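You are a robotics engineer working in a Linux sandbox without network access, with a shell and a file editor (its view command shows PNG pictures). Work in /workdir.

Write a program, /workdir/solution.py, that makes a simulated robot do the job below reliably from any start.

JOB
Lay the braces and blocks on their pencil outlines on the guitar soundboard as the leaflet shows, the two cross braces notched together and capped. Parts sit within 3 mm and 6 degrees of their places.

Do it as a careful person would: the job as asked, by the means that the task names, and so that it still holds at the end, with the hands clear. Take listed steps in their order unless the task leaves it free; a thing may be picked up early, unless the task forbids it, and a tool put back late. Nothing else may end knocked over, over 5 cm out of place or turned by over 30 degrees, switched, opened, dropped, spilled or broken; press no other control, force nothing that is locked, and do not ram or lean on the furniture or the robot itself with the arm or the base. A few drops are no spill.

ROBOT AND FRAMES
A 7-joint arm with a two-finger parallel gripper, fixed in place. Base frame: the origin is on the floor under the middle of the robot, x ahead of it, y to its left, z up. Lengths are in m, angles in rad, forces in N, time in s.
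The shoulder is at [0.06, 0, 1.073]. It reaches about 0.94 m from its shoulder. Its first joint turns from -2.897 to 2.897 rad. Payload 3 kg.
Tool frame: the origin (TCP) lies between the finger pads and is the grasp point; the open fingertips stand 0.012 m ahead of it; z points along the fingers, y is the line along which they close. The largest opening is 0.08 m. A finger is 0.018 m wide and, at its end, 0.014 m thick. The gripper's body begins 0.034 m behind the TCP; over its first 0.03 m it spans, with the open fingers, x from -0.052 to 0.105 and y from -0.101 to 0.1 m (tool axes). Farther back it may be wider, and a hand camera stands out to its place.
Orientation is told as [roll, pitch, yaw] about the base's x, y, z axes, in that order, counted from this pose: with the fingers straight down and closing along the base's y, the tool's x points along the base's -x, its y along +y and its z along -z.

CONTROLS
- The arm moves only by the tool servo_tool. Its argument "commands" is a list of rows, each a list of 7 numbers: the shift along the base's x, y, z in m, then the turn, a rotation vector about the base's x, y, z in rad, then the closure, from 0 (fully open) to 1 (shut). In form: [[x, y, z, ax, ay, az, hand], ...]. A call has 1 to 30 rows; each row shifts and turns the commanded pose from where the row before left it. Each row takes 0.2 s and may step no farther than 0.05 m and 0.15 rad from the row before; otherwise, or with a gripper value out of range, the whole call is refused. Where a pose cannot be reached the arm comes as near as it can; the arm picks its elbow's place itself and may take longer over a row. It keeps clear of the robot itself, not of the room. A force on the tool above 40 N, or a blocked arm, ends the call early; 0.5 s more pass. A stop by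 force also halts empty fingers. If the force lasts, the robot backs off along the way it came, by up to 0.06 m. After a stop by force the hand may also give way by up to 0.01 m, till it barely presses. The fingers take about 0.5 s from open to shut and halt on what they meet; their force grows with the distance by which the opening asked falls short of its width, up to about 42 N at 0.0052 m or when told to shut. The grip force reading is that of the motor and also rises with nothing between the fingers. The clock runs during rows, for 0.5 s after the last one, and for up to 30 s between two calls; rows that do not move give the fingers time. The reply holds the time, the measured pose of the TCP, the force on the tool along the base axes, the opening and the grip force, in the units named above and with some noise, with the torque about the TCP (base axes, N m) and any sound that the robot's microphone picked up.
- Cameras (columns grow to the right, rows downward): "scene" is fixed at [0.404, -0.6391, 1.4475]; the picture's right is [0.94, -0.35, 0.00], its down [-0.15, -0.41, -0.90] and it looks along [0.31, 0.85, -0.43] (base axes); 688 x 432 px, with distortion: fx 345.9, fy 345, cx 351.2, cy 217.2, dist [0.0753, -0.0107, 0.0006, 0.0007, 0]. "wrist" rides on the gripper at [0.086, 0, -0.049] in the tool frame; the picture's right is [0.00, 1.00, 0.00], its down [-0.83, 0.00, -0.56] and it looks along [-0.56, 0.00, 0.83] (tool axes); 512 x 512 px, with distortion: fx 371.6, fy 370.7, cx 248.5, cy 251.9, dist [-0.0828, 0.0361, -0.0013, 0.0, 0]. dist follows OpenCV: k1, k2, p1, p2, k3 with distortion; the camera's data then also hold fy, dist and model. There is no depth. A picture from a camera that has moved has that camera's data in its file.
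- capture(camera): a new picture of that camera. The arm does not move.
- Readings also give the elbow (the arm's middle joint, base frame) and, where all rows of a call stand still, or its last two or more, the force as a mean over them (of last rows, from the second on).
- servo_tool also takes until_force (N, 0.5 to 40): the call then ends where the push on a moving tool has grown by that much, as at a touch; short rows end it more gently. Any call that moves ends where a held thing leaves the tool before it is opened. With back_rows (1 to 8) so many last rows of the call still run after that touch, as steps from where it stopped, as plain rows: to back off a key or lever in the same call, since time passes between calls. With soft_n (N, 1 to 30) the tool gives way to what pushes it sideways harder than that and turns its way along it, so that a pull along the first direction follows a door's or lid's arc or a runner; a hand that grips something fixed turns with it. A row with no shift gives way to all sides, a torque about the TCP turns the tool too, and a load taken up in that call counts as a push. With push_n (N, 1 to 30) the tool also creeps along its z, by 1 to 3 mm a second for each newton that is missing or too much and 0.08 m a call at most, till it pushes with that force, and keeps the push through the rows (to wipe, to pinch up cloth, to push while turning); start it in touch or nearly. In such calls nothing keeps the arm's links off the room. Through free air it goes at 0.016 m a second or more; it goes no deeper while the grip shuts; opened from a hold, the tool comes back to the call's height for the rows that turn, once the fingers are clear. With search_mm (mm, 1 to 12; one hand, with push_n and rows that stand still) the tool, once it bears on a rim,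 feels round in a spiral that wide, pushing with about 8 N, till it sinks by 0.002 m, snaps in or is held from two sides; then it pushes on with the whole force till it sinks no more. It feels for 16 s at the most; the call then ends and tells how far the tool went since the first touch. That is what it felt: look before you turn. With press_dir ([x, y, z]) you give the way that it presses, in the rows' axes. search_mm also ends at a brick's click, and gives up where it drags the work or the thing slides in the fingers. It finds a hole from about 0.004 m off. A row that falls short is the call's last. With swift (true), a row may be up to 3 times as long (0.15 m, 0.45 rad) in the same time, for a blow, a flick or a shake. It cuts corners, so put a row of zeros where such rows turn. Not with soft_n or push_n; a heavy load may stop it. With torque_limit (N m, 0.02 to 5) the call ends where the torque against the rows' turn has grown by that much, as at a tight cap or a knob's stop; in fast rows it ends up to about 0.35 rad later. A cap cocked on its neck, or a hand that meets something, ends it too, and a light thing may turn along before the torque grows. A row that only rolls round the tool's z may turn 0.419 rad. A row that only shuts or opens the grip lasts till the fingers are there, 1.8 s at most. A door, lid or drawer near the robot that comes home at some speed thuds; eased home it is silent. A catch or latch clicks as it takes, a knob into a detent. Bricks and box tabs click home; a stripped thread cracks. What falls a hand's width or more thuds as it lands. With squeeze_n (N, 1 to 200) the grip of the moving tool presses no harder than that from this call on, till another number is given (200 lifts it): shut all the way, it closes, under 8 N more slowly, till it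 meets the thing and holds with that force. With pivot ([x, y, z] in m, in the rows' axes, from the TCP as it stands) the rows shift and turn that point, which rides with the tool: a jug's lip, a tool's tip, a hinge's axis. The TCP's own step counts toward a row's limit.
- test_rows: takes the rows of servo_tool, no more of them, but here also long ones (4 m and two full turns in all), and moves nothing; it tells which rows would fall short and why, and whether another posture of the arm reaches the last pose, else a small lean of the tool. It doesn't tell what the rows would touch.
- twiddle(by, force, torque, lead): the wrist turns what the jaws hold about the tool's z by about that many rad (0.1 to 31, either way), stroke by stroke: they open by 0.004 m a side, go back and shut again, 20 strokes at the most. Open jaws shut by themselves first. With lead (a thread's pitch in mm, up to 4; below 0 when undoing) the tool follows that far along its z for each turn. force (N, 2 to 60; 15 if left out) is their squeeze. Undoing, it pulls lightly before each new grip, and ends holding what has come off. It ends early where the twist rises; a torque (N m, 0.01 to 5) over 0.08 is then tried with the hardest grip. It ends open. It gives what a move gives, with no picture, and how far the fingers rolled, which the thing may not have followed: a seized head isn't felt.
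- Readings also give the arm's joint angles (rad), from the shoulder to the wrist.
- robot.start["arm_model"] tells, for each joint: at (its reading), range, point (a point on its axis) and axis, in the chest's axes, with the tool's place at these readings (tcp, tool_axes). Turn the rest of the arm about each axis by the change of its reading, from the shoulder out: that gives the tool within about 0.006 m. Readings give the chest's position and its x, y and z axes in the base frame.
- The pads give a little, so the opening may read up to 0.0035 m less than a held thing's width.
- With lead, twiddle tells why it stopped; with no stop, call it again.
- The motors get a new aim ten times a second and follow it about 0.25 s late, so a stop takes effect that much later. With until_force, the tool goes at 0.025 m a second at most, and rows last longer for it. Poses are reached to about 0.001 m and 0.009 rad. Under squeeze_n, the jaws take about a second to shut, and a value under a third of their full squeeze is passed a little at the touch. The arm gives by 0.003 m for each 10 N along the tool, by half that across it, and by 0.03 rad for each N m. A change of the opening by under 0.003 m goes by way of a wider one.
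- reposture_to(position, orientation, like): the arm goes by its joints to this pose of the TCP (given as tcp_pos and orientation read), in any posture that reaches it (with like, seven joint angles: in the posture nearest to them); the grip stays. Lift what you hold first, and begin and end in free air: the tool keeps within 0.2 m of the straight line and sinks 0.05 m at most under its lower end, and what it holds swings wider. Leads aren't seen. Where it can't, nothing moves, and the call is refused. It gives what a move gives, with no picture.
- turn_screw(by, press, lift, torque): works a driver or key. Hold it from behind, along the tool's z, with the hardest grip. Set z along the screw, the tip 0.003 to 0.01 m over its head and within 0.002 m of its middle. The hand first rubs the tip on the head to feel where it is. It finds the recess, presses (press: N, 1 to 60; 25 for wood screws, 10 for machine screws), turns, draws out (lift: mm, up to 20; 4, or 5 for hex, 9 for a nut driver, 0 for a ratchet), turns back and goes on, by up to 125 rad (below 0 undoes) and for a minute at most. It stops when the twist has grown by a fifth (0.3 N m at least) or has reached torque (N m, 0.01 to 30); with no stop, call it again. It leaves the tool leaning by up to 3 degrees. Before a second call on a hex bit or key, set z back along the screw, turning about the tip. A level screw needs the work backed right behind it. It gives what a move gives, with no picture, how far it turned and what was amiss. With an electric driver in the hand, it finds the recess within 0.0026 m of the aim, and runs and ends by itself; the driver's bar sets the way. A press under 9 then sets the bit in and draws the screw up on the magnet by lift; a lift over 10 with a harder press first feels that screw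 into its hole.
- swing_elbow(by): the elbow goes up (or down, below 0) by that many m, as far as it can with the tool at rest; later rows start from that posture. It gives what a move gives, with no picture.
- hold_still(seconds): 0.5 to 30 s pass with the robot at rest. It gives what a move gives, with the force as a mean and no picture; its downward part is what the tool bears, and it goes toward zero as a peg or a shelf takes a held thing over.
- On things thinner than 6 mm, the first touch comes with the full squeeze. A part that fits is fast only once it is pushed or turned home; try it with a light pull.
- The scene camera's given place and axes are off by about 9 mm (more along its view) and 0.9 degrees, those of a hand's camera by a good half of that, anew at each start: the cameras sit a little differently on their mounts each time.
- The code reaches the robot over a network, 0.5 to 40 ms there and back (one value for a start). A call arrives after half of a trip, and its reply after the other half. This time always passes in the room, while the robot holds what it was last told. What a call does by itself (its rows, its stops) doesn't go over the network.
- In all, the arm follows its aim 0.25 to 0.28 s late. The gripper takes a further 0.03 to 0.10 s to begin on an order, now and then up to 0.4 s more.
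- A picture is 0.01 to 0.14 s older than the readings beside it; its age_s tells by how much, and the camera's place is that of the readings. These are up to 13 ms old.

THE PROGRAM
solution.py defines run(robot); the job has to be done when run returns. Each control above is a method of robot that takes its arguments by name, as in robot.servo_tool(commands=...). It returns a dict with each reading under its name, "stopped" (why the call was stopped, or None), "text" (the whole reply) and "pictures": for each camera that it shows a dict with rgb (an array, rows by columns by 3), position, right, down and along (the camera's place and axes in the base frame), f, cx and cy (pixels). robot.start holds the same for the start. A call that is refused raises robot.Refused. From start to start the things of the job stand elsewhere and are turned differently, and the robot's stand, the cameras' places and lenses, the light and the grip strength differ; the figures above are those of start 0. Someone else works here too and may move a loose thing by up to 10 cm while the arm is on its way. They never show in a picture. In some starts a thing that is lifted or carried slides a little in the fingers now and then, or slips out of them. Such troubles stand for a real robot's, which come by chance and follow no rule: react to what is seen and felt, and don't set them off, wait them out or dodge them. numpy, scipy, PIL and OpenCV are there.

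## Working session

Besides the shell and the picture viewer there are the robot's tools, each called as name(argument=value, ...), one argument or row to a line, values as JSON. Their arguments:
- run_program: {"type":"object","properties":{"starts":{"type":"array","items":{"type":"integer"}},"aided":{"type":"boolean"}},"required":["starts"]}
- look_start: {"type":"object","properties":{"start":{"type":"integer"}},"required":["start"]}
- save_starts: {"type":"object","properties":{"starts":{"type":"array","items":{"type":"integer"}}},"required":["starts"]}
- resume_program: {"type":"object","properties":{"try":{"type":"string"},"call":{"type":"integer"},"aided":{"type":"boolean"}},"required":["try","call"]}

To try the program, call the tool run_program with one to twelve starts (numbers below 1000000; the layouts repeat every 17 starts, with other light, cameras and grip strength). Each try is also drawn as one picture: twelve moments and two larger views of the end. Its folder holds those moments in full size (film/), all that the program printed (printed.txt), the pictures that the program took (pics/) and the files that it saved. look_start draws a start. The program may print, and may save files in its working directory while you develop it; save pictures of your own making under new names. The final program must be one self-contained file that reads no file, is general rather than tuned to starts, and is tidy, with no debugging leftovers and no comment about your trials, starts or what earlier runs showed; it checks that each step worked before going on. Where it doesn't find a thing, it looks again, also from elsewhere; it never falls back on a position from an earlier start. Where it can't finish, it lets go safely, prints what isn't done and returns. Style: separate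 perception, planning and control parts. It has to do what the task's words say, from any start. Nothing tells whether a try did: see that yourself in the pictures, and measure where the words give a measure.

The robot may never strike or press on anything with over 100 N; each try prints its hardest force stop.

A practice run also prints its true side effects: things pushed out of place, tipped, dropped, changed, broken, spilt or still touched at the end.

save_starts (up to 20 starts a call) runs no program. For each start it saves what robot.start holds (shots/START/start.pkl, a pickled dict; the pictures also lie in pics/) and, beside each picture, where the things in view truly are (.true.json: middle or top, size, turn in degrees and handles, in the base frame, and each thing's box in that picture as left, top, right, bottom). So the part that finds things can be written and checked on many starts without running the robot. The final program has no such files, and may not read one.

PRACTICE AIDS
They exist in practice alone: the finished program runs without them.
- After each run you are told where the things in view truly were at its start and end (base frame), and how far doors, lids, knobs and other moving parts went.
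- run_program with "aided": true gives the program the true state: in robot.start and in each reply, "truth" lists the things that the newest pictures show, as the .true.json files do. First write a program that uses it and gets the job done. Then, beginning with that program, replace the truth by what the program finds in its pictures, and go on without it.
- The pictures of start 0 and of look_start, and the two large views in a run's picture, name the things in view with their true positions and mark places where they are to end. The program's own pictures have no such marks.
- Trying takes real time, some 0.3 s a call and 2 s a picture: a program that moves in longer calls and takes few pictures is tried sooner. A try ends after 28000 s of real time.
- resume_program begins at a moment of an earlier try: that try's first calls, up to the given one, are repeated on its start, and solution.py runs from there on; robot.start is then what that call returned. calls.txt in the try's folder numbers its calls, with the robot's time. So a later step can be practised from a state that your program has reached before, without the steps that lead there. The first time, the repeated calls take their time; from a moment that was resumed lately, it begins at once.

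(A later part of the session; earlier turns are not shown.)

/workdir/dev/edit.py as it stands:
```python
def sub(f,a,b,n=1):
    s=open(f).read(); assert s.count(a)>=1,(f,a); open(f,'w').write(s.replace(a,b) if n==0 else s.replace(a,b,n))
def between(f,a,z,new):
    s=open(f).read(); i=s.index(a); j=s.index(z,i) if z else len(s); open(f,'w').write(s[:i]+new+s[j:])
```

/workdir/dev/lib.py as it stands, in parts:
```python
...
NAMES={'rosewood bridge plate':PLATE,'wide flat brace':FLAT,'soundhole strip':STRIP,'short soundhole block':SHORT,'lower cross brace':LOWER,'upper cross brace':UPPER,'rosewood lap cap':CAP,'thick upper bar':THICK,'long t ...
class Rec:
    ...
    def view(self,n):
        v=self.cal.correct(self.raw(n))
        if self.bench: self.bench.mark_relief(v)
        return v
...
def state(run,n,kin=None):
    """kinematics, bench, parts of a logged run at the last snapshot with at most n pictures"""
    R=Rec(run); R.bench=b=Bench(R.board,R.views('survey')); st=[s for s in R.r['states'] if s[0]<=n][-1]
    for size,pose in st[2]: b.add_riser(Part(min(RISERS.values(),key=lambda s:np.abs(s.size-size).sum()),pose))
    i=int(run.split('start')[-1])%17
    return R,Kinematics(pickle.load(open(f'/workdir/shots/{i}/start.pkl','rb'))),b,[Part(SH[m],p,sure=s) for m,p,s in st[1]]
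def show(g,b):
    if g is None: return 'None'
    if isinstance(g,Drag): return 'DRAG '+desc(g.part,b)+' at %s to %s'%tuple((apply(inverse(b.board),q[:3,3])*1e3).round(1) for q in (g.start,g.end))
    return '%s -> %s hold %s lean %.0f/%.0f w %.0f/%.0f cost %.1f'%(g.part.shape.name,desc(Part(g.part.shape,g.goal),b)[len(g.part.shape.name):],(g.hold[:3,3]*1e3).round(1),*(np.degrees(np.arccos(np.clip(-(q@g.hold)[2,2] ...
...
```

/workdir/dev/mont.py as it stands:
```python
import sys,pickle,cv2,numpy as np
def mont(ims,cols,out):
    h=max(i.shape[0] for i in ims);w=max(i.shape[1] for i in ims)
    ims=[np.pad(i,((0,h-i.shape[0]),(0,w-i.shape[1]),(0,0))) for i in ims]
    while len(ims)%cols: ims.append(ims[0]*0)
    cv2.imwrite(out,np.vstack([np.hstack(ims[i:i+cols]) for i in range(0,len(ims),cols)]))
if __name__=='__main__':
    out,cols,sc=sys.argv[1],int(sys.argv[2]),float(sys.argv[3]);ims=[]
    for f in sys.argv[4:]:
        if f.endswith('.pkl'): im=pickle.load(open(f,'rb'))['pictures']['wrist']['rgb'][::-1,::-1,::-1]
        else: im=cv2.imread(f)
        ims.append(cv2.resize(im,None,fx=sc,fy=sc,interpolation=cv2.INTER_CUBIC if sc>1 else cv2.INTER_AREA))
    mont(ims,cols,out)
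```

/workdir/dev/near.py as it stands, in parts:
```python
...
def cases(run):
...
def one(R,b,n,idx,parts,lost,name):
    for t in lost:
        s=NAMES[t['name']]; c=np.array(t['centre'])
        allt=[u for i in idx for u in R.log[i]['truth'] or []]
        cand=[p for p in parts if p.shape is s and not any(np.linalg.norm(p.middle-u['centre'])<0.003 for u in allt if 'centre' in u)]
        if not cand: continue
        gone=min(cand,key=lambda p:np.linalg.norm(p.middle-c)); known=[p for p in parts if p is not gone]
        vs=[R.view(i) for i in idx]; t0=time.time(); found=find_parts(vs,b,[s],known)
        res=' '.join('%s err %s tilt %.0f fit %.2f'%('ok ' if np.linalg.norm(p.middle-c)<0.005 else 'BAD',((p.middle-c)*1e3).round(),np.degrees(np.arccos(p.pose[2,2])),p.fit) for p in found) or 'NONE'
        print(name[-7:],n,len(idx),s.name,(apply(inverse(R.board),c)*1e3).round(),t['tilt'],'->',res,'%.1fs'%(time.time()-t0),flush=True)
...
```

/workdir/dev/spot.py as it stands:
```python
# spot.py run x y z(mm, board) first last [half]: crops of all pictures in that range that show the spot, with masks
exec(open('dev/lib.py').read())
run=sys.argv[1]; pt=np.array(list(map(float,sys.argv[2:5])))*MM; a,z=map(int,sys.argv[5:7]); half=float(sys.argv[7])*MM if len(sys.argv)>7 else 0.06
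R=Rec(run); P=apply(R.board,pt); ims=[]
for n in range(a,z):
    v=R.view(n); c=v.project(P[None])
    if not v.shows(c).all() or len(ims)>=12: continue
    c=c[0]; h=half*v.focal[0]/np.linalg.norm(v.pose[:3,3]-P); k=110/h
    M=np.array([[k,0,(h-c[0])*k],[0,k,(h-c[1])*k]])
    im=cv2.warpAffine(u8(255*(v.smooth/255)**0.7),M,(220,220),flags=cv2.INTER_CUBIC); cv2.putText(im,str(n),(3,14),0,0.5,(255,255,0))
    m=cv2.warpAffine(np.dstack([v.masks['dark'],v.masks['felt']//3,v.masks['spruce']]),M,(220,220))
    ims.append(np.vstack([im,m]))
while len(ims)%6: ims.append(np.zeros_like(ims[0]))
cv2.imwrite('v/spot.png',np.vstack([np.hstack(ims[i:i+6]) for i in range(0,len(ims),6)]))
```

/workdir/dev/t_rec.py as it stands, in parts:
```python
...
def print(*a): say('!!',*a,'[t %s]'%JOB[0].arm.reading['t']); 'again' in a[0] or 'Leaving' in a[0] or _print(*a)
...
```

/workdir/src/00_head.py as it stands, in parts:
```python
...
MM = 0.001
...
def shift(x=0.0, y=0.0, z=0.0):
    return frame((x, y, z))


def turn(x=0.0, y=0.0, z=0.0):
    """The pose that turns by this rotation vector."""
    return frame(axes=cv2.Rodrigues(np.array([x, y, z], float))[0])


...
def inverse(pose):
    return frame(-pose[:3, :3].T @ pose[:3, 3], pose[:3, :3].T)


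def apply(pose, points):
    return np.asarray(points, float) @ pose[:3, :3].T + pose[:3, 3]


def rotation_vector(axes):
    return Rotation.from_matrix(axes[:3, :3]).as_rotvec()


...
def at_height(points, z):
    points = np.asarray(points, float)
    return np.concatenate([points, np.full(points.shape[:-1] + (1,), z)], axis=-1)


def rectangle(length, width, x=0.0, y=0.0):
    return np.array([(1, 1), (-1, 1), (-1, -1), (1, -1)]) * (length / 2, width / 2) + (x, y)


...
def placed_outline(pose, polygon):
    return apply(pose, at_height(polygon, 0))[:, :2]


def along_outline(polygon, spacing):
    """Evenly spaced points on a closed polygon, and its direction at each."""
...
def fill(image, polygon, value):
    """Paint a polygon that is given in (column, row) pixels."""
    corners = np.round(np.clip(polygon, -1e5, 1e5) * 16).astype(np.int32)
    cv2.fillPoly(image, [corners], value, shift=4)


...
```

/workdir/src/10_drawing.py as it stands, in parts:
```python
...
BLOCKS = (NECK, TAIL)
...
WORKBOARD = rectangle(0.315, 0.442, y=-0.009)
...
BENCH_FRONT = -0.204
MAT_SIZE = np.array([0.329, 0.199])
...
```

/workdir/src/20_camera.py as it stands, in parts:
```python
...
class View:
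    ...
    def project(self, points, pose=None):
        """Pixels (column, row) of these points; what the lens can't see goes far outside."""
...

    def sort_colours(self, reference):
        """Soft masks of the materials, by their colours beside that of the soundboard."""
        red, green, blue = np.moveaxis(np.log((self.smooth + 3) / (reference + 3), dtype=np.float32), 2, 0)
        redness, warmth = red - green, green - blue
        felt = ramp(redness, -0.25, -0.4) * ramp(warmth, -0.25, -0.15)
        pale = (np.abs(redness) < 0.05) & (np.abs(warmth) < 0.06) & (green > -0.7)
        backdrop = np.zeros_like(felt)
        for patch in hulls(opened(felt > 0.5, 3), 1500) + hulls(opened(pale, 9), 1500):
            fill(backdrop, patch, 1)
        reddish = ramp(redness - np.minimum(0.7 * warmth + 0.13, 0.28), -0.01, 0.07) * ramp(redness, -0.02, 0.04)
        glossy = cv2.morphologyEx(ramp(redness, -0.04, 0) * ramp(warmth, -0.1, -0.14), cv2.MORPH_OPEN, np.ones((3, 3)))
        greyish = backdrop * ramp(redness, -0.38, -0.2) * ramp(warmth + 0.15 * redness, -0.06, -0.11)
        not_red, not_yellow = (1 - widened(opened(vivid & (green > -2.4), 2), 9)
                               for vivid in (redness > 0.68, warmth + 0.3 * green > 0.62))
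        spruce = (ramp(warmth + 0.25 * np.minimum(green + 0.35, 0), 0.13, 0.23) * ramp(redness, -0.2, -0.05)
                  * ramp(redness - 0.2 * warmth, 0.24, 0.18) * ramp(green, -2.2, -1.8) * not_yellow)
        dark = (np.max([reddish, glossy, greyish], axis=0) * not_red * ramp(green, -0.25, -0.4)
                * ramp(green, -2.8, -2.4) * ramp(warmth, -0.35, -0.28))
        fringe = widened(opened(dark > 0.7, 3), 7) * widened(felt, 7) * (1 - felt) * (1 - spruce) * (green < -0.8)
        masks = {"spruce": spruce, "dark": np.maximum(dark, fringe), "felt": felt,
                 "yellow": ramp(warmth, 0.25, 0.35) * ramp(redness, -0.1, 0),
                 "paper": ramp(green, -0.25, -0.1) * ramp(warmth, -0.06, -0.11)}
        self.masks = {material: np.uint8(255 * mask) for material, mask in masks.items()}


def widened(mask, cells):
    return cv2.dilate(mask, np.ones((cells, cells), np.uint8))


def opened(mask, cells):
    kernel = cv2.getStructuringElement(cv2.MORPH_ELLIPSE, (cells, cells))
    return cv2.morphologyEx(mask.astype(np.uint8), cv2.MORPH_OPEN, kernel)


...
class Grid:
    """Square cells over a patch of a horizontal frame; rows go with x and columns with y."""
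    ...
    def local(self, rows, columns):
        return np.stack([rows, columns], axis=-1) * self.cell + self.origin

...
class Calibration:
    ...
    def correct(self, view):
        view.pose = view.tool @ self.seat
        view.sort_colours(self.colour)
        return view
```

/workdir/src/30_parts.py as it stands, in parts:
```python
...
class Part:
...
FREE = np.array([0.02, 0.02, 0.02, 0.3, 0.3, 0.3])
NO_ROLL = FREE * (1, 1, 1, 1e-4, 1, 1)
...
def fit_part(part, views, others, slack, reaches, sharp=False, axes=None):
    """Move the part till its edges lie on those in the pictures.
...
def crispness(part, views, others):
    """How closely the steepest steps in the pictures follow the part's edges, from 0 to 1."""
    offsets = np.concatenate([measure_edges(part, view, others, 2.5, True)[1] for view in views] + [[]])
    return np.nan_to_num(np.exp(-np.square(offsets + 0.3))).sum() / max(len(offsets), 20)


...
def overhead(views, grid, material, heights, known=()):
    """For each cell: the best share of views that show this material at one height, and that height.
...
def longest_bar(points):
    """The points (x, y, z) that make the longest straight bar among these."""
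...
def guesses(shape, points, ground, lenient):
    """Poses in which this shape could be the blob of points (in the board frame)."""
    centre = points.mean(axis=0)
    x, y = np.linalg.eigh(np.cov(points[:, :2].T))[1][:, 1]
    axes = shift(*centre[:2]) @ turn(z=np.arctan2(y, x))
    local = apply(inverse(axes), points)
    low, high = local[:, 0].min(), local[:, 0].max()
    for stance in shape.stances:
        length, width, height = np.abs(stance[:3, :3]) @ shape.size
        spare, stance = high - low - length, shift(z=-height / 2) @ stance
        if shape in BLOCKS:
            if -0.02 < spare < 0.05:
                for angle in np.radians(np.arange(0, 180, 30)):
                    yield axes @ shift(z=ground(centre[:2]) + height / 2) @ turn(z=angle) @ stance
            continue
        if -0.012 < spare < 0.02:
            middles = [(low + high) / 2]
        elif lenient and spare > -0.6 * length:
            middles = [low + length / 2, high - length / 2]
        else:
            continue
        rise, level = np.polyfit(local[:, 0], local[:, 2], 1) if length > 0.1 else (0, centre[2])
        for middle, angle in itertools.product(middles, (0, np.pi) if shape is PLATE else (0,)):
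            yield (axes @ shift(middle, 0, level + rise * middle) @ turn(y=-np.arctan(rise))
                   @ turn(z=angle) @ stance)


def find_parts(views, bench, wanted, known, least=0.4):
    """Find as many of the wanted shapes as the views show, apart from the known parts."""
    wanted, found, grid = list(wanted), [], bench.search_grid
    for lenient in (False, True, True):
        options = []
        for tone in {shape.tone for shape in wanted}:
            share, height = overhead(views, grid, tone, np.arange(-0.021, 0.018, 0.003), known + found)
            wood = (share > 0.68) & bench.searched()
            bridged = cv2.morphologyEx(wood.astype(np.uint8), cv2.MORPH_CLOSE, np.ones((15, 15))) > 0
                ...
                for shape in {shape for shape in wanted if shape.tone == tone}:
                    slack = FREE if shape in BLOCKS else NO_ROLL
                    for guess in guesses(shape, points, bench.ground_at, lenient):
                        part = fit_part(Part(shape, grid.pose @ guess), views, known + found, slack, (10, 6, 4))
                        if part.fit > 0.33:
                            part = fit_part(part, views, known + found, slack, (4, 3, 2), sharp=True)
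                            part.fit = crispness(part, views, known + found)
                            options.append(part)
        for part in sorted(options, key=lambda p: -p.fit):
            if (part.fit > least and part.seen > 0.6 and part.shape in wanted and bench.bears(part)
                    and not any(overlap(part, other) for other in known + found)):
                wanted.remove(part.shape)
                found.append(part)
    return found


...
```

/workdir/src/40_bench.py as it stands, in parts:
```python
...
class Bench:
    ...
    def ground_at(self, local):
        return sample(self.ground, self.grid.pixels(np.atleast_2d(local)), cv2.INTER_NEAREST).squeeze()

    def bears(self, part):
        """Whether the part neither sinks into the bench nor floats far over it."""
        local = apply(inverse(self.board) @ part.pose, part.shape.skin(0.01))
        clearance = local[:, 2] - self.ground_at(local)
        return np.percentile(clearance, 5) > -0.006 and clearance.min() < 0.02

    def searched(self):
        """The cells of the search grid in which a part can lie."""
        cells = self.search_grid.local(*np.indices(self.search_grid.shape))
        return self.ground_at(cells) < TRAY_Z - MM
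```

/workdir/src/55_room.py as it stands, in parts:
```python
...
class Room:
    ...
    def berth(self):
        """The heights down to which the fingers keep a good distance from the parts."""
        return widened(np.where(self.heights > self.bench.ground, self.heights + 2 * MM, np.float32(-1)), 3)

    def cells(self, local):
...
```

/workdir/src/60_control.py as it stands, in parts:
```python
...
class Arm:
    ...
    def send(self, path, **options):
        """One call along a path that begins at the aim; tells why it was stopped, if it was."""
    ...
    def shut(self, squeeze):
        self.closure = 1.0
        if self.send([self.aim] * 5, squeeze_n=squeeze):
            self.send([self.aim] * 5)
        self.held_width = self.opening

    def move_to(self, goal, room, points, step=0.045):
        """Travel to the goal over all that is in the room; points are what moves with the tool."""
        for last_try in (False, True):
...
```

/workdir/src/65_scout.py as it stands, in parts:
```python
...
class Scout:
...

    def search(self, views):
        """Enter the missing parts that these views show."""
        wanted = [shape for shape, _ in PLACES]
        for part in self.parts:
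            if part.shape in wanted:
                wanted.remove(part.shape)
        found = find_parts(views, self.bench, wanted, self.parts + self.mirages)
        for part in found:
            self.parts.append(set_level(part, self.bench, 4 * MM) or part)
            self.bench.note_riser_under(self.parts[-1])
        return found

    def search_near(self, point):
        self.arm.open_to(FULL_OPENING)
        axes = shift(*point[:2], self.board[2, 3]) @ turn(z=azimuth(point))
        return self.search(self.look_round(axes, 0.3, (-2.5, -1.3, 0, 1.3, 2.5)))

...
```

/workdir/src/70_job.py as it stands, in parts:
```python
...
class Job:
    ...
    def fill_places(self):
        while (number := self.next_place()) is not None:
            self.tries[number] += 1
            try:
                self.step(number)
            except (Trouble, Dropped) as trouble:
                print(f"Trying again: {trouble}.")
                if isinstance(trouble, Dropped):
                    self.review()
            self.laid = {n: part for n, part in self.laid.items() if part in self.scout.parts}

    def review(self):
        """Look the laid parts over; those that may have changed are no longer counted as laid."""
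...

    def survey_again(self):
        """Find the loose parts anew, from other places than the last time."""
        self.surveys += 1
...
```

View /workdir/v/spot.png

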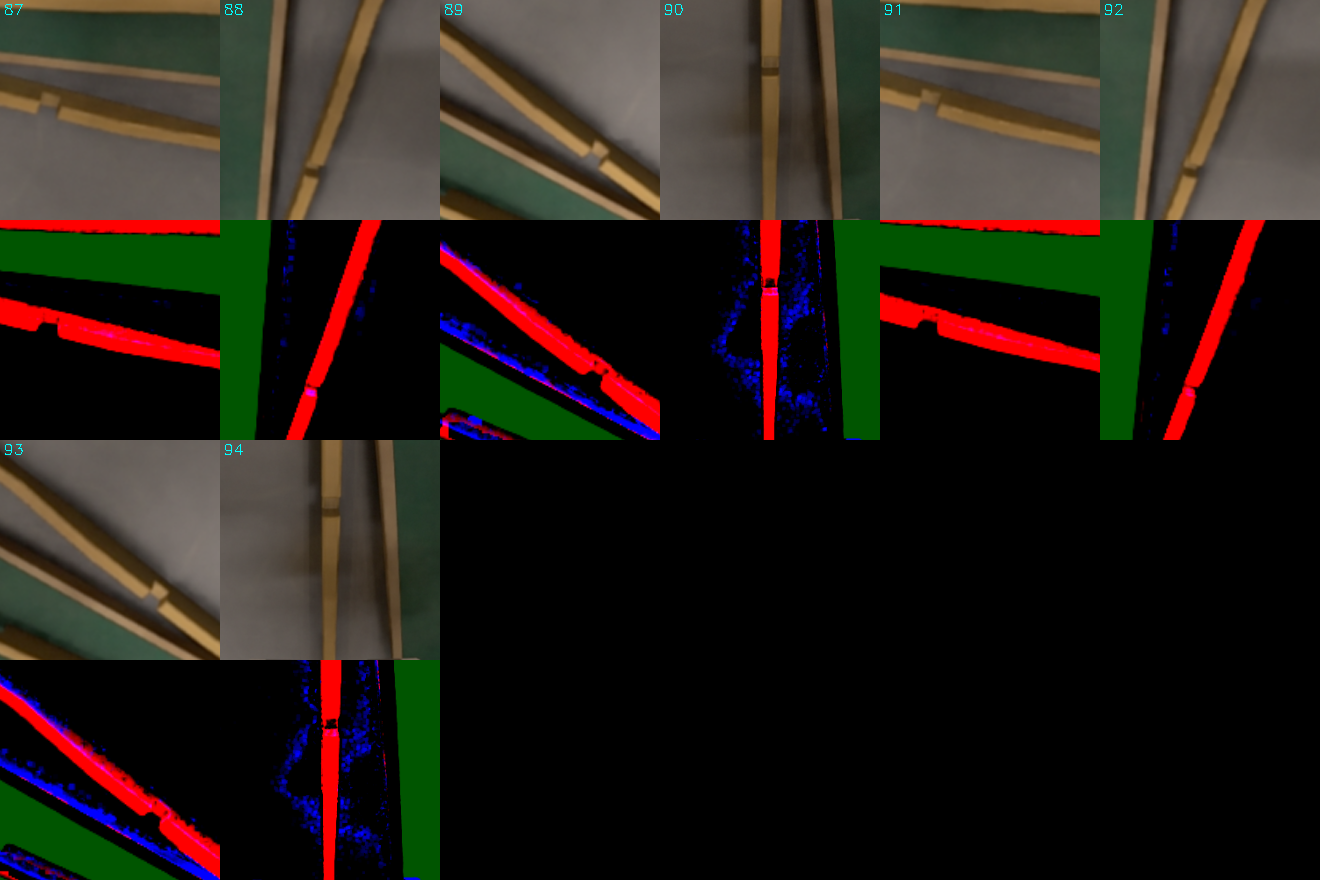

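```bash
cd /workdir && awk '{print}' runs/018_start40/calls.txt | grep -n -E " 32[0-9]\.[0-9]" | cut -c1-250 | head -20; cat > /tmp/m.py <<'E'
exec(open('dev/lib.py').read())
R,kin,b,parts=state('runs/018_start40',90)
for m in b.mats: print((placed_outline(m,rectangle(*MAT_SIZE))*1e3).round(1).tolist())
for t in R.r['truth']:
    if t['name'] not in NAMES: print(t['name'],(apply(inverse(R.board),t['centre'])*1e3).round(1) if 'centre' in t else '',{k:v for k,v in t.items() if k in('size','yaw')})
print(np.degrees(rotation_vector(R.board)))
for t in R.truth: print(t['name'],(apply(inverse(R.board),t['centre'])*1e3).round(1),t['yaw'],t['tilt'])
E
timeout 300 python3 /tmp/m.py
```

```text
228:228 320.4 s servo_tool
229:229 322.1 s servo_tool
230:230 324.0 s servo_tool
231:231 325.3 s servo_tool
232:232 326.9 s servo_tool
233:233 327.8 s servo_tool
234:234 329.9 s servo_tool
[[-173.8, 273.2], [152.9, 233.8], [176.7, 431.4], [-150.0, 470.7]]
[[-162.2, -452.0], [166.8, -452.0], [166.8, -253.0], [-162.2, -253.0]]
[ 0.     0.    -0.052]
rosewood bridge plate [ 77.8 274.2  -1.9] -97.0 0
wide flat brace [ 68.7 322.2  -1.9] -7.0 0
soundhole strip [-62.3 338.   -0.9] -7.0 0
soundhole strip [-132.3  346.    -0.9] -7.0 0
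short soundhole block [-189.1  116.9  -19.9] -134.0 0
lower cross brace [ 85.6 466.2 -15.9] 162.0 0
upper cross brace [ 20.7 403.1  -4.9] 180.0 0
rosewood lap cap [-56.2 291.   -1.9] -7.0 0
thick upper bar [  66.4 -434.8   -3.9] -174.0 0
long tone bar [  57.4 -382.9   -5.9] 0.0 0
long tone bar [  13.3 -337.9   -5.9] -3.0 0
neck block [-111.6 -471.    12.1] -138.0 18
tail block [-201.7 -358.1  -14.9] 0.0 102
finger brace [ 122.3 -286.8   -6.9] 0.0 0
finger brace [  42.3 -286.9   -6.9] 0.0 0
finger brace [ -37.7 -286.9   -6.9] 0.0 0
```

```bash
cd /workdir && ls -d runs/*start6 runs/*start23 2>/dev/null; grep -v feel runs/013_start6/log.txt | tail -14 | cut -c1-170; timeout 200 python3 dev/spot.py runs/018_start40 -202 -358 -15 0 30 70
```

```text
runs/007_start6
runs/010_start23
runs/012_start6
runs/013_start6
  held w 55.5 f 19.7 [-11.3   0.    4.4]
    in hand hover tail block [ 0.5 -0.6 -0.1] tilt 179 w 55.5
PLACE 16 tail block
  examined tail block [-108.7  441.4   16. ] yaw 173.4 tilt 0.0 fit 0.47 err [-0.2 -0.4  0.2] 180 t 1617.8 pic 183
  take tail block [ 0.  0. 45.] lean 0/0 open 0.028 cost 0.2 to [   0. -195.    0.]
  held w 16.0 f 20.3 [-0.6  0.  44.5]
    in hand hover tail block [0.2 0.1 0.2] tilt 180 w 16.0
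PLACE 16 tail block
  examined tail block [  -0.8 -194.8   28. ] yaw 0.3 tilt 0.0 fit 0.42 err [-1.1  0.2  0.2] 180 t 1679.7 pic 188
review changed ['tail block']
PLACE 16 tail block
  examined tail block [  -0.8 -195.    28. ] yaw 0.2 tilt 0.0 fit 0.41 err [-1.   0.   0.2] 180 t 1743.8 pic 197
review changed []
Not laid: short soundhole block, thick upper bar, long tone bar, long tone bar
```

View /workdir/v/spot.png

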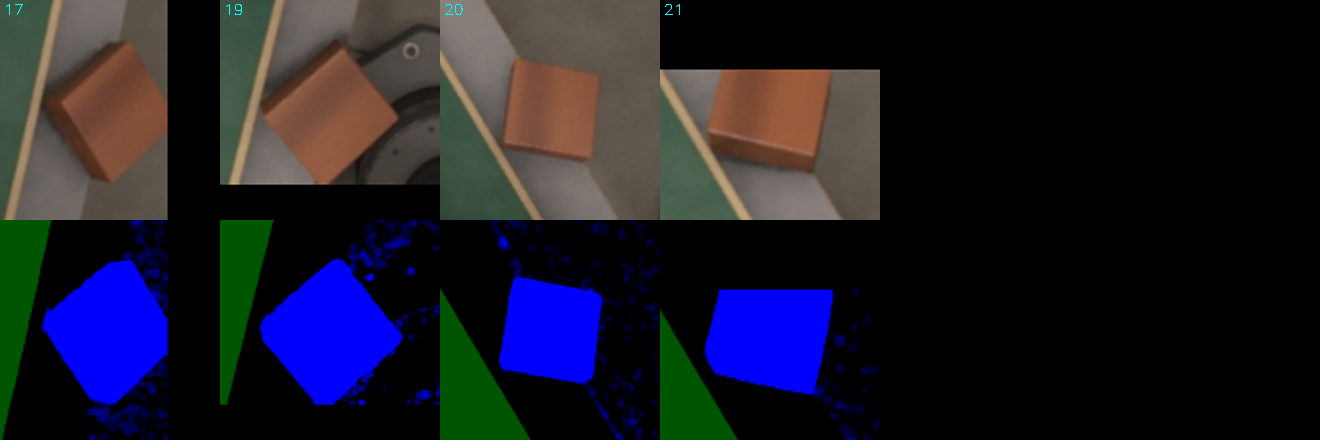

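```bash
cd /workdir && cat > /tmp/e.py <<'E'
exec(open('dev/edit.py').read())
sub('src/40_bench.py','''        clearance = local[:, 2] - self.ground_at(local)
        return np.percentile(clearance, 5) > -0.006 and clearance.min() < 0.02
''','''        lowest = np.min([self.ground_at(local[:, :2] + aside) for aside in rectangle(0.008, 0.008)], axis=0)
        sunk = (local[:, 2] < lowest - 0.006) & (local[:, 0] > BENCH_FRONT)
        return sunk.mean() < 0.05 and (local[:, 2] - self.ground_at(local)).min() < 0.025
''')
sub('src/55_room.py','''        """The heights down to which the fingers keep a good distance from the parts."""
        return widened(np.where(self.heights > self.bench.ground, self.heights + 2 * MM, np.float32(-1)), 3)
''','''        """The heights down to which the fingers keep a good distance from the parts and the bench's steps."""
        ground = self.bench.ground
        return np.maximum(widened(np.where(self.heights > ground, self.heights + 2 * MM, ground), 3), widened(ground, 7))
''')
sub('src/60_control.py','''        if self.send([self.aim] * 5, squeeze_n=squeeze):
            self.send([self.aim] * 5)
''','''        self.send([self.aim] * 5, squeeze_n=squeeze)
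        for _ in range(3):
            before = self.opening
            if not self.send([self.aim] * 2) and before - self.opening < 0.7 * MM:
                break
''')
E
python3 /tmp/e.py; timeout 550 python3 dev/near.py 018_start41 018_start42 018_start46 018_start47 018_start45 018_start43 2>&1 | cut -c1-200
```

```text
start41 71 5 upper cross brace [  6. 351.  -5.] 95 -> ok  err [-0. -0.  1.] tilt 90 fit 0.64 3.1s
start41 118 5 thick upper bar [  2. 121.   7.] 0 -> ok  err [0. 0. 0.] tilt 0 fit 0.80 2.5s
start41 150 5 long tone bar [-196. -353.  -22.] 90 -> ok  err [-0.  1. -0.] tilt 90 fit 0.72 1.7s
start41 181 5 long tone bar [  9. 363.  -7.] 0 -> ok  err [ 0.  0. -0.] tilt 0 fit 0.73 1.8s
start41 181 5 neck block [113. 423.  15.] 0 -> BAD err [-576.    3.  -66.] tilt 81 fit 0.62 8.3s
start41 221 5 neck block [113. 423.  15.] 0 -> NONE 22.2s
start41 221 5 finger brace [ -52. -161.    4.] 0 -> ok  err [-0. -0. -0.] tilt 0 fit 0.78 1.8s
start41 254 5 neck block [  4. 182.  27.] 0 -> BAD err [-548.  157.  -73.] tilt 78 fit 0.62 4.2s
start41 268 5 neck block [  4. 182.  27.] 0 -> NONE 2.5s
start41 329 5 tail block [ -17. -248.    1.] 101 -> BAD err [-309.  470.   24.] tilt 23 fit 0.57 8.0s
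start41 343 5 tail block [ -17. -248.    1.] 101 -> BAD err [-782.  536.   14.] tilt 13 fit 0.48 11.8s
start41 351 5 tail block [ -17. -248.    1.] 101 -> NONE 4.3s
start42 29 5 wide flat brace [ -0. 147.   2.] 0 -> ok  err [ 0. -0.  0.] tilt 0 fit 0.75 1.0s
start42 97 5 long tone bar [  33. -218.    3.] 0 -> ok  err [ 0. -0. -0.] tilt 0 fit 0.71 1.9s
start42 154 5 neck block [ -73. -263.    7.] 85 -> BAD err [183. 544.  11.] tilt 112 fit 0.46 4.5s
start42 168 5 neck block [ -73. -263.    7.] 85 -> BAD err [-62. 909.  12.] tilt 77 fit 0.53 4.5s
start42 176 5 neck block [ -73. -263.    7.] 85 -> NONE 1.8s
start42 213 5 neck block [ 76. 311.  16.] 180 -> ok  err [-0.  0. -0.] tilt 1 fit 0.56 4.3s
start42 235 5 tail block [ -26. -494.  -16.] 90 -> ok  err [ 0. -0. -0.] tilt 90 fit 0.75 2.2s
start46 36 5 bridge plate [  8. -26.   2.] 0 -> ok  err [ 0.  0. -1.] tilt 0 fit 0.83 3.3s
start46 69 5 soundhole strip [-12. 243. -21.] 180 -> ok  err [-0. -0. -0.] tilt 0 fit 0.61 1.0s
start46 166 5 long tone bar [  -4. -278.   -6.] 0 -> ok  err [0. 0. 0.] tilt 0 fit 0.80 1.1s
start47 50 5 soundhole strip [53. 90.  3.] 0 -> ok  err [ 0. -0.  0.] tilt 0 fit 0.78 1.1s
start47 89 5 lap cap [-17. 315. -10.] 0 -> ok  err [-0.  0.  0.] tilt 0 fit 0.62 1.2s
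start47 124 5 long tone bar [  15. -126.    6.] 0 -> NONE 2.9s
start47 261 5 finger brace [ 119. -258.   -7.] 0 -> ok  err [-1.  0. -0.] tilt 1 fit 0.66 1.3s
start47 335 5 tail block [ -87. -530.  -16.] 90 -> ok  err [-0.  0. -0.] tilt 90 fit 0.78 3.4s
start47 350 5 tail block [ -56. -245.    2.] 101 -> NONE 4.5s
start45 36 5 bridge plate [11.  4.  2.] 0 -> ok  err [ 0.  0. -1.] tilt 0 fit 0.83 1.1s
start45 97 5 lap cap [-53. 210.  -1.] 0 -> BAD err [ 84. 483. -17.] tilt 92 fit 0.54 1.8s
start45 118 4 lap cap [-53. 210.  -1.] 0 -> NONE 1.6s
start45 247 5 finger brace [ 109. -310.   -7.] 0 -> ok  err [ 0.  0. -0.] tilt 1 fit 0.84 1.4s
start45 277 5 lap cap [-53. 210.  -1.] 0 -> ok  err [-0.  1.  0.] tilt 0 fit 0.87 1.5s
start45 277 5 neck block [-21.  16.  43.] 0 -> NONE 13.0s
start43 36 5 bridge plate [ 53. 163.   5.] 11 -> NONE 8.1s
start43 199 5 finger brace [  51. -358.   -7.] 0 -> ok  err [-1.  0. -0.] tilt 0 fit 0.78 1.7s
start43 243 5 tail block [ -26. -268.   16.] 0 -> ok  err [-0. -0.  0.] tilt 0 fit 0.58 1.9s
```

```bash
cd /workdir && cat > dev/share.py <<'E'
# share.py run:tag ... : overhead dark share
exec(open('dev/near.py').read().split("if __name__")[0])
ims=[]
for a in sys.argv[1:]:
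    run,n,name=a.split(':')
    for R,b,k,idx,parts,lost in cases('runs/'+run):
        if str(k)!=n: continue
        for t in lost:
            if name not in t['name']: continue
            c=apply(inverse(R.board),t['centre']); vs=[R.view(i) for i in idx]
            known=[p for p in parts if p.shape is not NAMES[t['name']]]
            g=Grid(R.board,(c[0]-0.15,c[0]+0.15),(c[1]-0.15,c[1]+0.15),0.0015)
            col=[]
            for hs in (np.arange(-0.021,0.018,0.003),[c[2]],np.arange(0.0,0.05,0.008)):
                sh,h=overhead(vs,g,NAMES[t['name']].tone,hs,known)
                im=np.dstack([np.isnan(sh)*200,np.nan_to_num(sh)*160,(sh>0.68)*255]).astype(np.uint8); col.append(im)
            ims.append(np.vstack(col))
cv2.imwrite('v/share.png',np.hstack(ims))
E
timeout 550 python3 dev/share.py 018_start41:181:neck 018_start41:254:neck 018_start41:329:tail 018_start42:154:neck 018_start47:350:tail 018_start45:277:neck
```

```text
(no output)
```

View /workdir/v/share.png

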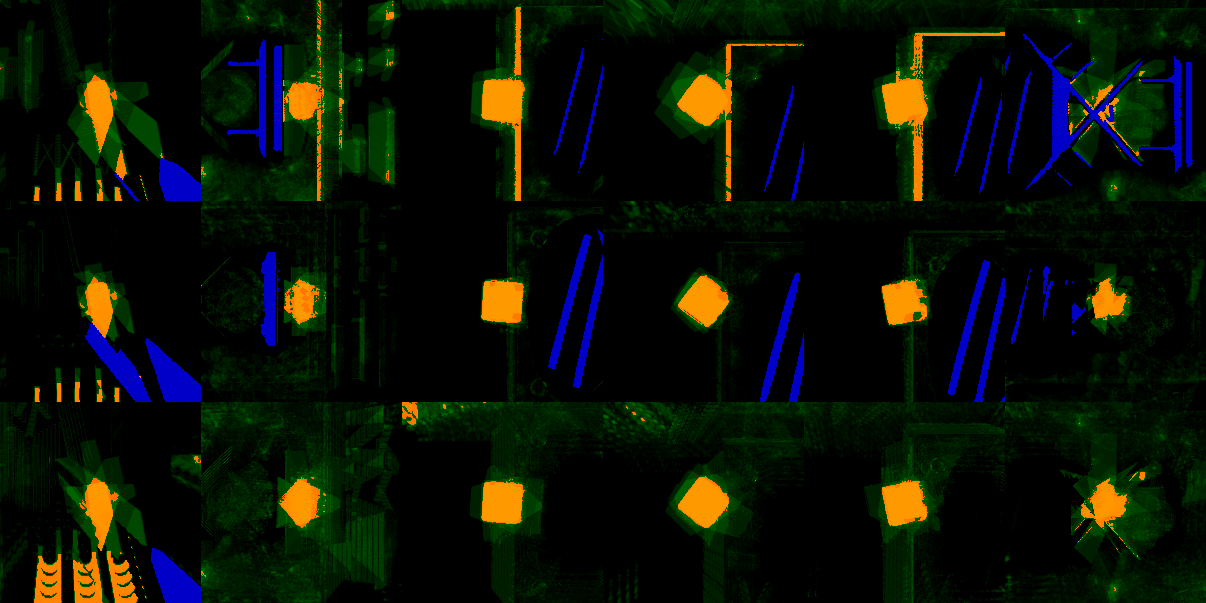

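```bash
cd /workdir && cat > /tmp/e.py <<'E'
exec(open('dev/edit.py').read())
between('src/30_parts.py','def find_parts(','        for part in sorted(options','''def blobs(views, bench, tone, stout, known):
    """The patches of one wood that the views agree on, as points in the board frame; blocks make stout ones."""
    grid = bench.search_grid
    heights = np.arange(-0.008, 0.05, 0.012) if stout else np.arange(-0.021, 0.018, 0.003)
    share, height = overhead(views, grid, tone, heights, known)
    wood = (share > 0.68) & bench.searched()
    bridged = cv2.morphologyEx(wood.astype(np.uint8), cv2.MORPH_CLOSE, np.ones((15, 15))) > 0
    joined = wood | bridged & np.isnan(share)
    labels, _ = ndimage.label(opened(joined, 7) if stout else joined, np.ones((3, 3)))
    for rows, columns in ndimage.value_indices(labels * wood, ignore_value=0).values():
        points = np.c_[grid.local(rows, columns), height[rows, columns]]
        if len(points) >= 15:
            yield longest_bar(points) if tone == "spruce" else points


def find_parts(views, bench, wanted, known, within=lambda points: True):
    """Find as many of the wanted shapes as the views show, apart from the known parts."""
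    wanted, found = list(wanted), []
    for lenient in (False, True, True):
        options, kinds = [], {}
        for shape in dict.fromkeys(wanted):
            kinds.setdefault((shape.tone, shape in BLOCKS), []).append(shape)
        for (tone, stout), shapes in kinds.items():
            for points, shape in itertools.product(filter(within, blobs(views, bench, tone, stout, known + found)), shapes):
                slack = NO_ROLL if tone == "spruce" else FREE
                for guess in guesses(shape, points, bench.ground_at, lenient):
                    part = fit_part(Part(shape, bench.board @ guess), views, known + found, slack, (10, 6, 4))
                    if part.fit > 0.33:
                        part = fit_part(part, views, known + found, slack, (4, 3, 2), sharp=True)
                        part.fit = crispness(part, views, known + found)
                        options.append(part)
''')
sub('src/30_parts.py','part.fit > least and','part.fit > 0.4 and')
sub('src/30_parts.py','''                for angle in np.radians(np.arange(0, 180, 30)):
                    yield axes @ shift(z=ground(centre[:2]) + height / 2) @ turn(z=angle) @ stance
''','''                for angle in np.radians(np.arange(0, 180, 30)):
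                    yield axes @ shift(z=ground(centre[:2]) + height / 2 + lenient * 0.012) @ turn(z=angle) @ stance
''')
sub('src/65_scout.py','''    def search(self, views):
        """Enter the missing parts that these views show."""''','''    def search(self, views, around=(0, 0, 0), reach=np.inf):
        """Enter the missing parts that these views show, this near to a point."""
        def within(points):
            return np.linalg.norm((apply(self.board, points) - around)[:, :2], axis=1).min() < reach
''')
sub('src/65_scout.py','self.parts + self.mirages)','self.parts + self.mirages, within)')
sub('src/65_scout.py','(-2.5, -1.3, 0, 1.3, 2.5)))','(-2.5, -1.3, 0, 1.3, 2.5)), point, 0.17)')
sub('src/20_camera.py','''    def sort_colours(self, reference):
        """Soft masks of the materials, by their colours beside that of the soundboard."""
''','''    def sort_colours(self, reference, board):
        """Soft masks of the materials, by their colours beside that of the soundboard."""
        off_board = np.ones_like(self.clear)
        fill(off_board, self.project(apply(board, at_height(along_outline(WORKBOARD, 0.01)[0], 0))), 0)
''')
sub('src/20_camera.py','opened(vivid & (green > -2.4), 2)','opened(off_board * vivid * (green > -2.4), 2)')
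sub('src/20_camera.py','view.sort_colours(self.colour)','view.sort_colours(self.colour, self.board)')
sub('src/70_job.py','''                if isinstance(trouble, Dropped):
                    self.review()
''','''                if isinstance(trouble, Dropped):
                    self.review()
                    if len(self.scout.parts) < known:
                        self.survey_again()
''')
sub('src/70_job.py','''            self.tries[number] += 1
            try:''','''            self.tries[number] += 1
            known = len(self.scout.parts)
            try:''')
sub('dev/near.py','found=find_parts(vs,b,[s],known)','''ctr=np.mean([R.log[i]['tool'][:3,3] for i in idx],axis=0); found=find_parts(vs,b,[s],known,lambda q:np.linalg.norm((apply(b.board,q)-c)[:,:2],axis=1).min()<0.17)''')
E
python3 /tmp/e.py; timeout 570 python3 dev/near.py 018_start41 018_start42 018_start46 018_start47 018_start45 018_start43 2>&1 | cut -c1-200
```

```text
start41 71 5 upper cross brace [  6. 351.  -5.] 95 -> ok  err [-0. -0.  1.] tilt 90 fit 0.64 3.1s
start41 118 5 thick upper bar [  2. 121.   7.] 0 -> ok  err [0. 0. 0.] tilt 0 fit 0.81 2.4s
start41 150 5 long tone bar [-196. -353.  -22.] 90 -> ok  err [-0.  1. -0.] tilt 90 fit 0.72 1.7s
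start41 181 5 long tone bar [  9. 363.  -7.] 0 -> ok  err [ 0.  0. -0.] tilt 0 fit 0.73 1.6s
start41 181 5 neck block [113. 423.  15.] 0 -> ok  err [1. 0. 0.] tilt 1 fit 0.70 7.5s
start41 221 5 neck block [113. 423.  15.] 0 -> NONE 1.4s
start41 221 5 finger brace [ -52. -161.    4.] 0 -> ok  err [-0. -0. -0.] tilt 0 fit 0.78 1.8s
start41 254 5 neck block [  4. 182.  27.] 0 -> ok  err [-0.  0.  1.] tilt 0 fit 0.55 2.9s
start41 268 5 neck block [  4. 182.  27.] 0 -> BAD err [ 7. -4. -0.] tilt 91 fit 0.46 4.3s
start41 329 5 tail block [ -17. -248.    1.] 101 -> ok  err [-0.  0. -0.] tilt 89 fit 0.72 3.9s
start41 343 5 tail block [ -17. -248.    1.] 101 -> NONE 1.6s
start41 351 5 tail block [ -17. -248.    1.] 101 -> NONE 1.5s
start42 29 5 wide flat brace [ -0. 147.   2.] 0 -> ok  err [ 0. -0.  0.] tilt 0 fit 0.75 0.9s
start42 97 5 long tone bar [  33. -218.    3.] 0 -> ok  err [ 0. -0. -0.] tilt 0 fit 0.72 1.3s
start42 154 5 neck block [ -73. -263.    7.] 85 -> ok  err [ 0. -0. -0.] tilt 86 fit 0.68 1.9s
start42 168 5 neck block [ -73. -263.    7.] 85 -> NONE 1.1s
start42 176 5 neck block [ -73. -263.    7.] 85 -> NONE 1.3s
start42 213 5 neck block [ 76. 311.  16.] 180 -> ok  err [-0.  0. -0.] tilt 1 fit 0.56 2.2s
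start42 235 5 tail block [ -26. -494.  -16.] 90 -> ok  err [ 0. -0. -0.] tilt 90 fit 0.75 1.7s
start46 36 5 bridge plate [  8. -26.   2.] 0 -> ok  err [-0.  0. -1.] tilt 2 fit 0.84 2.3s
start46 69 5 soundhole strip [-12. 243. -21.] 180 -> ok  err [-0. -0. -0.] tilt 0 fit 0.61 1.3s
start46 166 5 long tone bar [  -4. -278.   -6.] 0 -> ok  err [0. 0. 0.] tilt 0 fit 0.80 1.8s
start47 50 5 soundhole strip [53. 90.  3.] 0 -> ok  err [ 0. -0.  0.] tilt 0 fit 0.77 1.4s
start47 89 5 lap cap [-17. 315. -10.] 0 -> ok  err [-1.  0.  1.] tilt 7 fit 0.54 1.3s
start47 124 5 long tone bar [  15. -126.    6.] 0 -> ok  err [-0. -0. -0.] tilt 0 fit 0.81 1.8s
start47 261 5 finger brace [ 119. -258.   -7.] 0 -> ok  err [-1.  0. -0.] tilt 1 fit 0.66 1.5s
start47 335 5 tail block [ -87. -530.  -16.] 90 -> ok  err [-0.  0. -0.] tilt 90 fit 0.78 1.5s
start47 350 5 tail block [ -56. -245.    2.] 101 -> ok  err [-0.  1. -0.] tilt 92 fit 0.67 1.9s
start45 36 5 bridge plate [11.  4.  2.] 0 -> ok  err [ 0.  0. -0.] tilt 1 fit 0.84 1.5s
start45 97 5 lap cap [-53. 210.  -1.] 0 -> NONE 3.9s
start45 118 4 lap cap [-53. 210.  -1.] 0 -> NONE 2.2s
start45 247 5 finger brace [ 109. -310.   -7.] 0 -> ok  err [ 0.  0. -0.] tilt 1 fit 0.84 1.7s
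start45 277 5 lap cap [-53. 210.  -1.] 0 -> ok  err [-0.  1.  0.] tilt 42 fit 0.72 1.8s
start45 277 5 neck block [-21.  16.  43.] 0 -> ok  err [-0.  0.  0.] tilt 1 fit 0.50 2.9s
start43 36 5 bridge plate [ 53. 163.   5.] 11 -> ok  err [ 0.  0. -0.] tilt 12 fit 0.71 1.3s
start43 199 5 finger brace [  51. -358.   -7.] 0 -> ok  err [-1.  0. -0.] tilt 0 fit 0.78 1.3s
start43 243 5 tail block [ -26. -268.   16.] 0 -> ok  err [-0. -0.  0.] tilt 0 fit 0.58 1.4s
```

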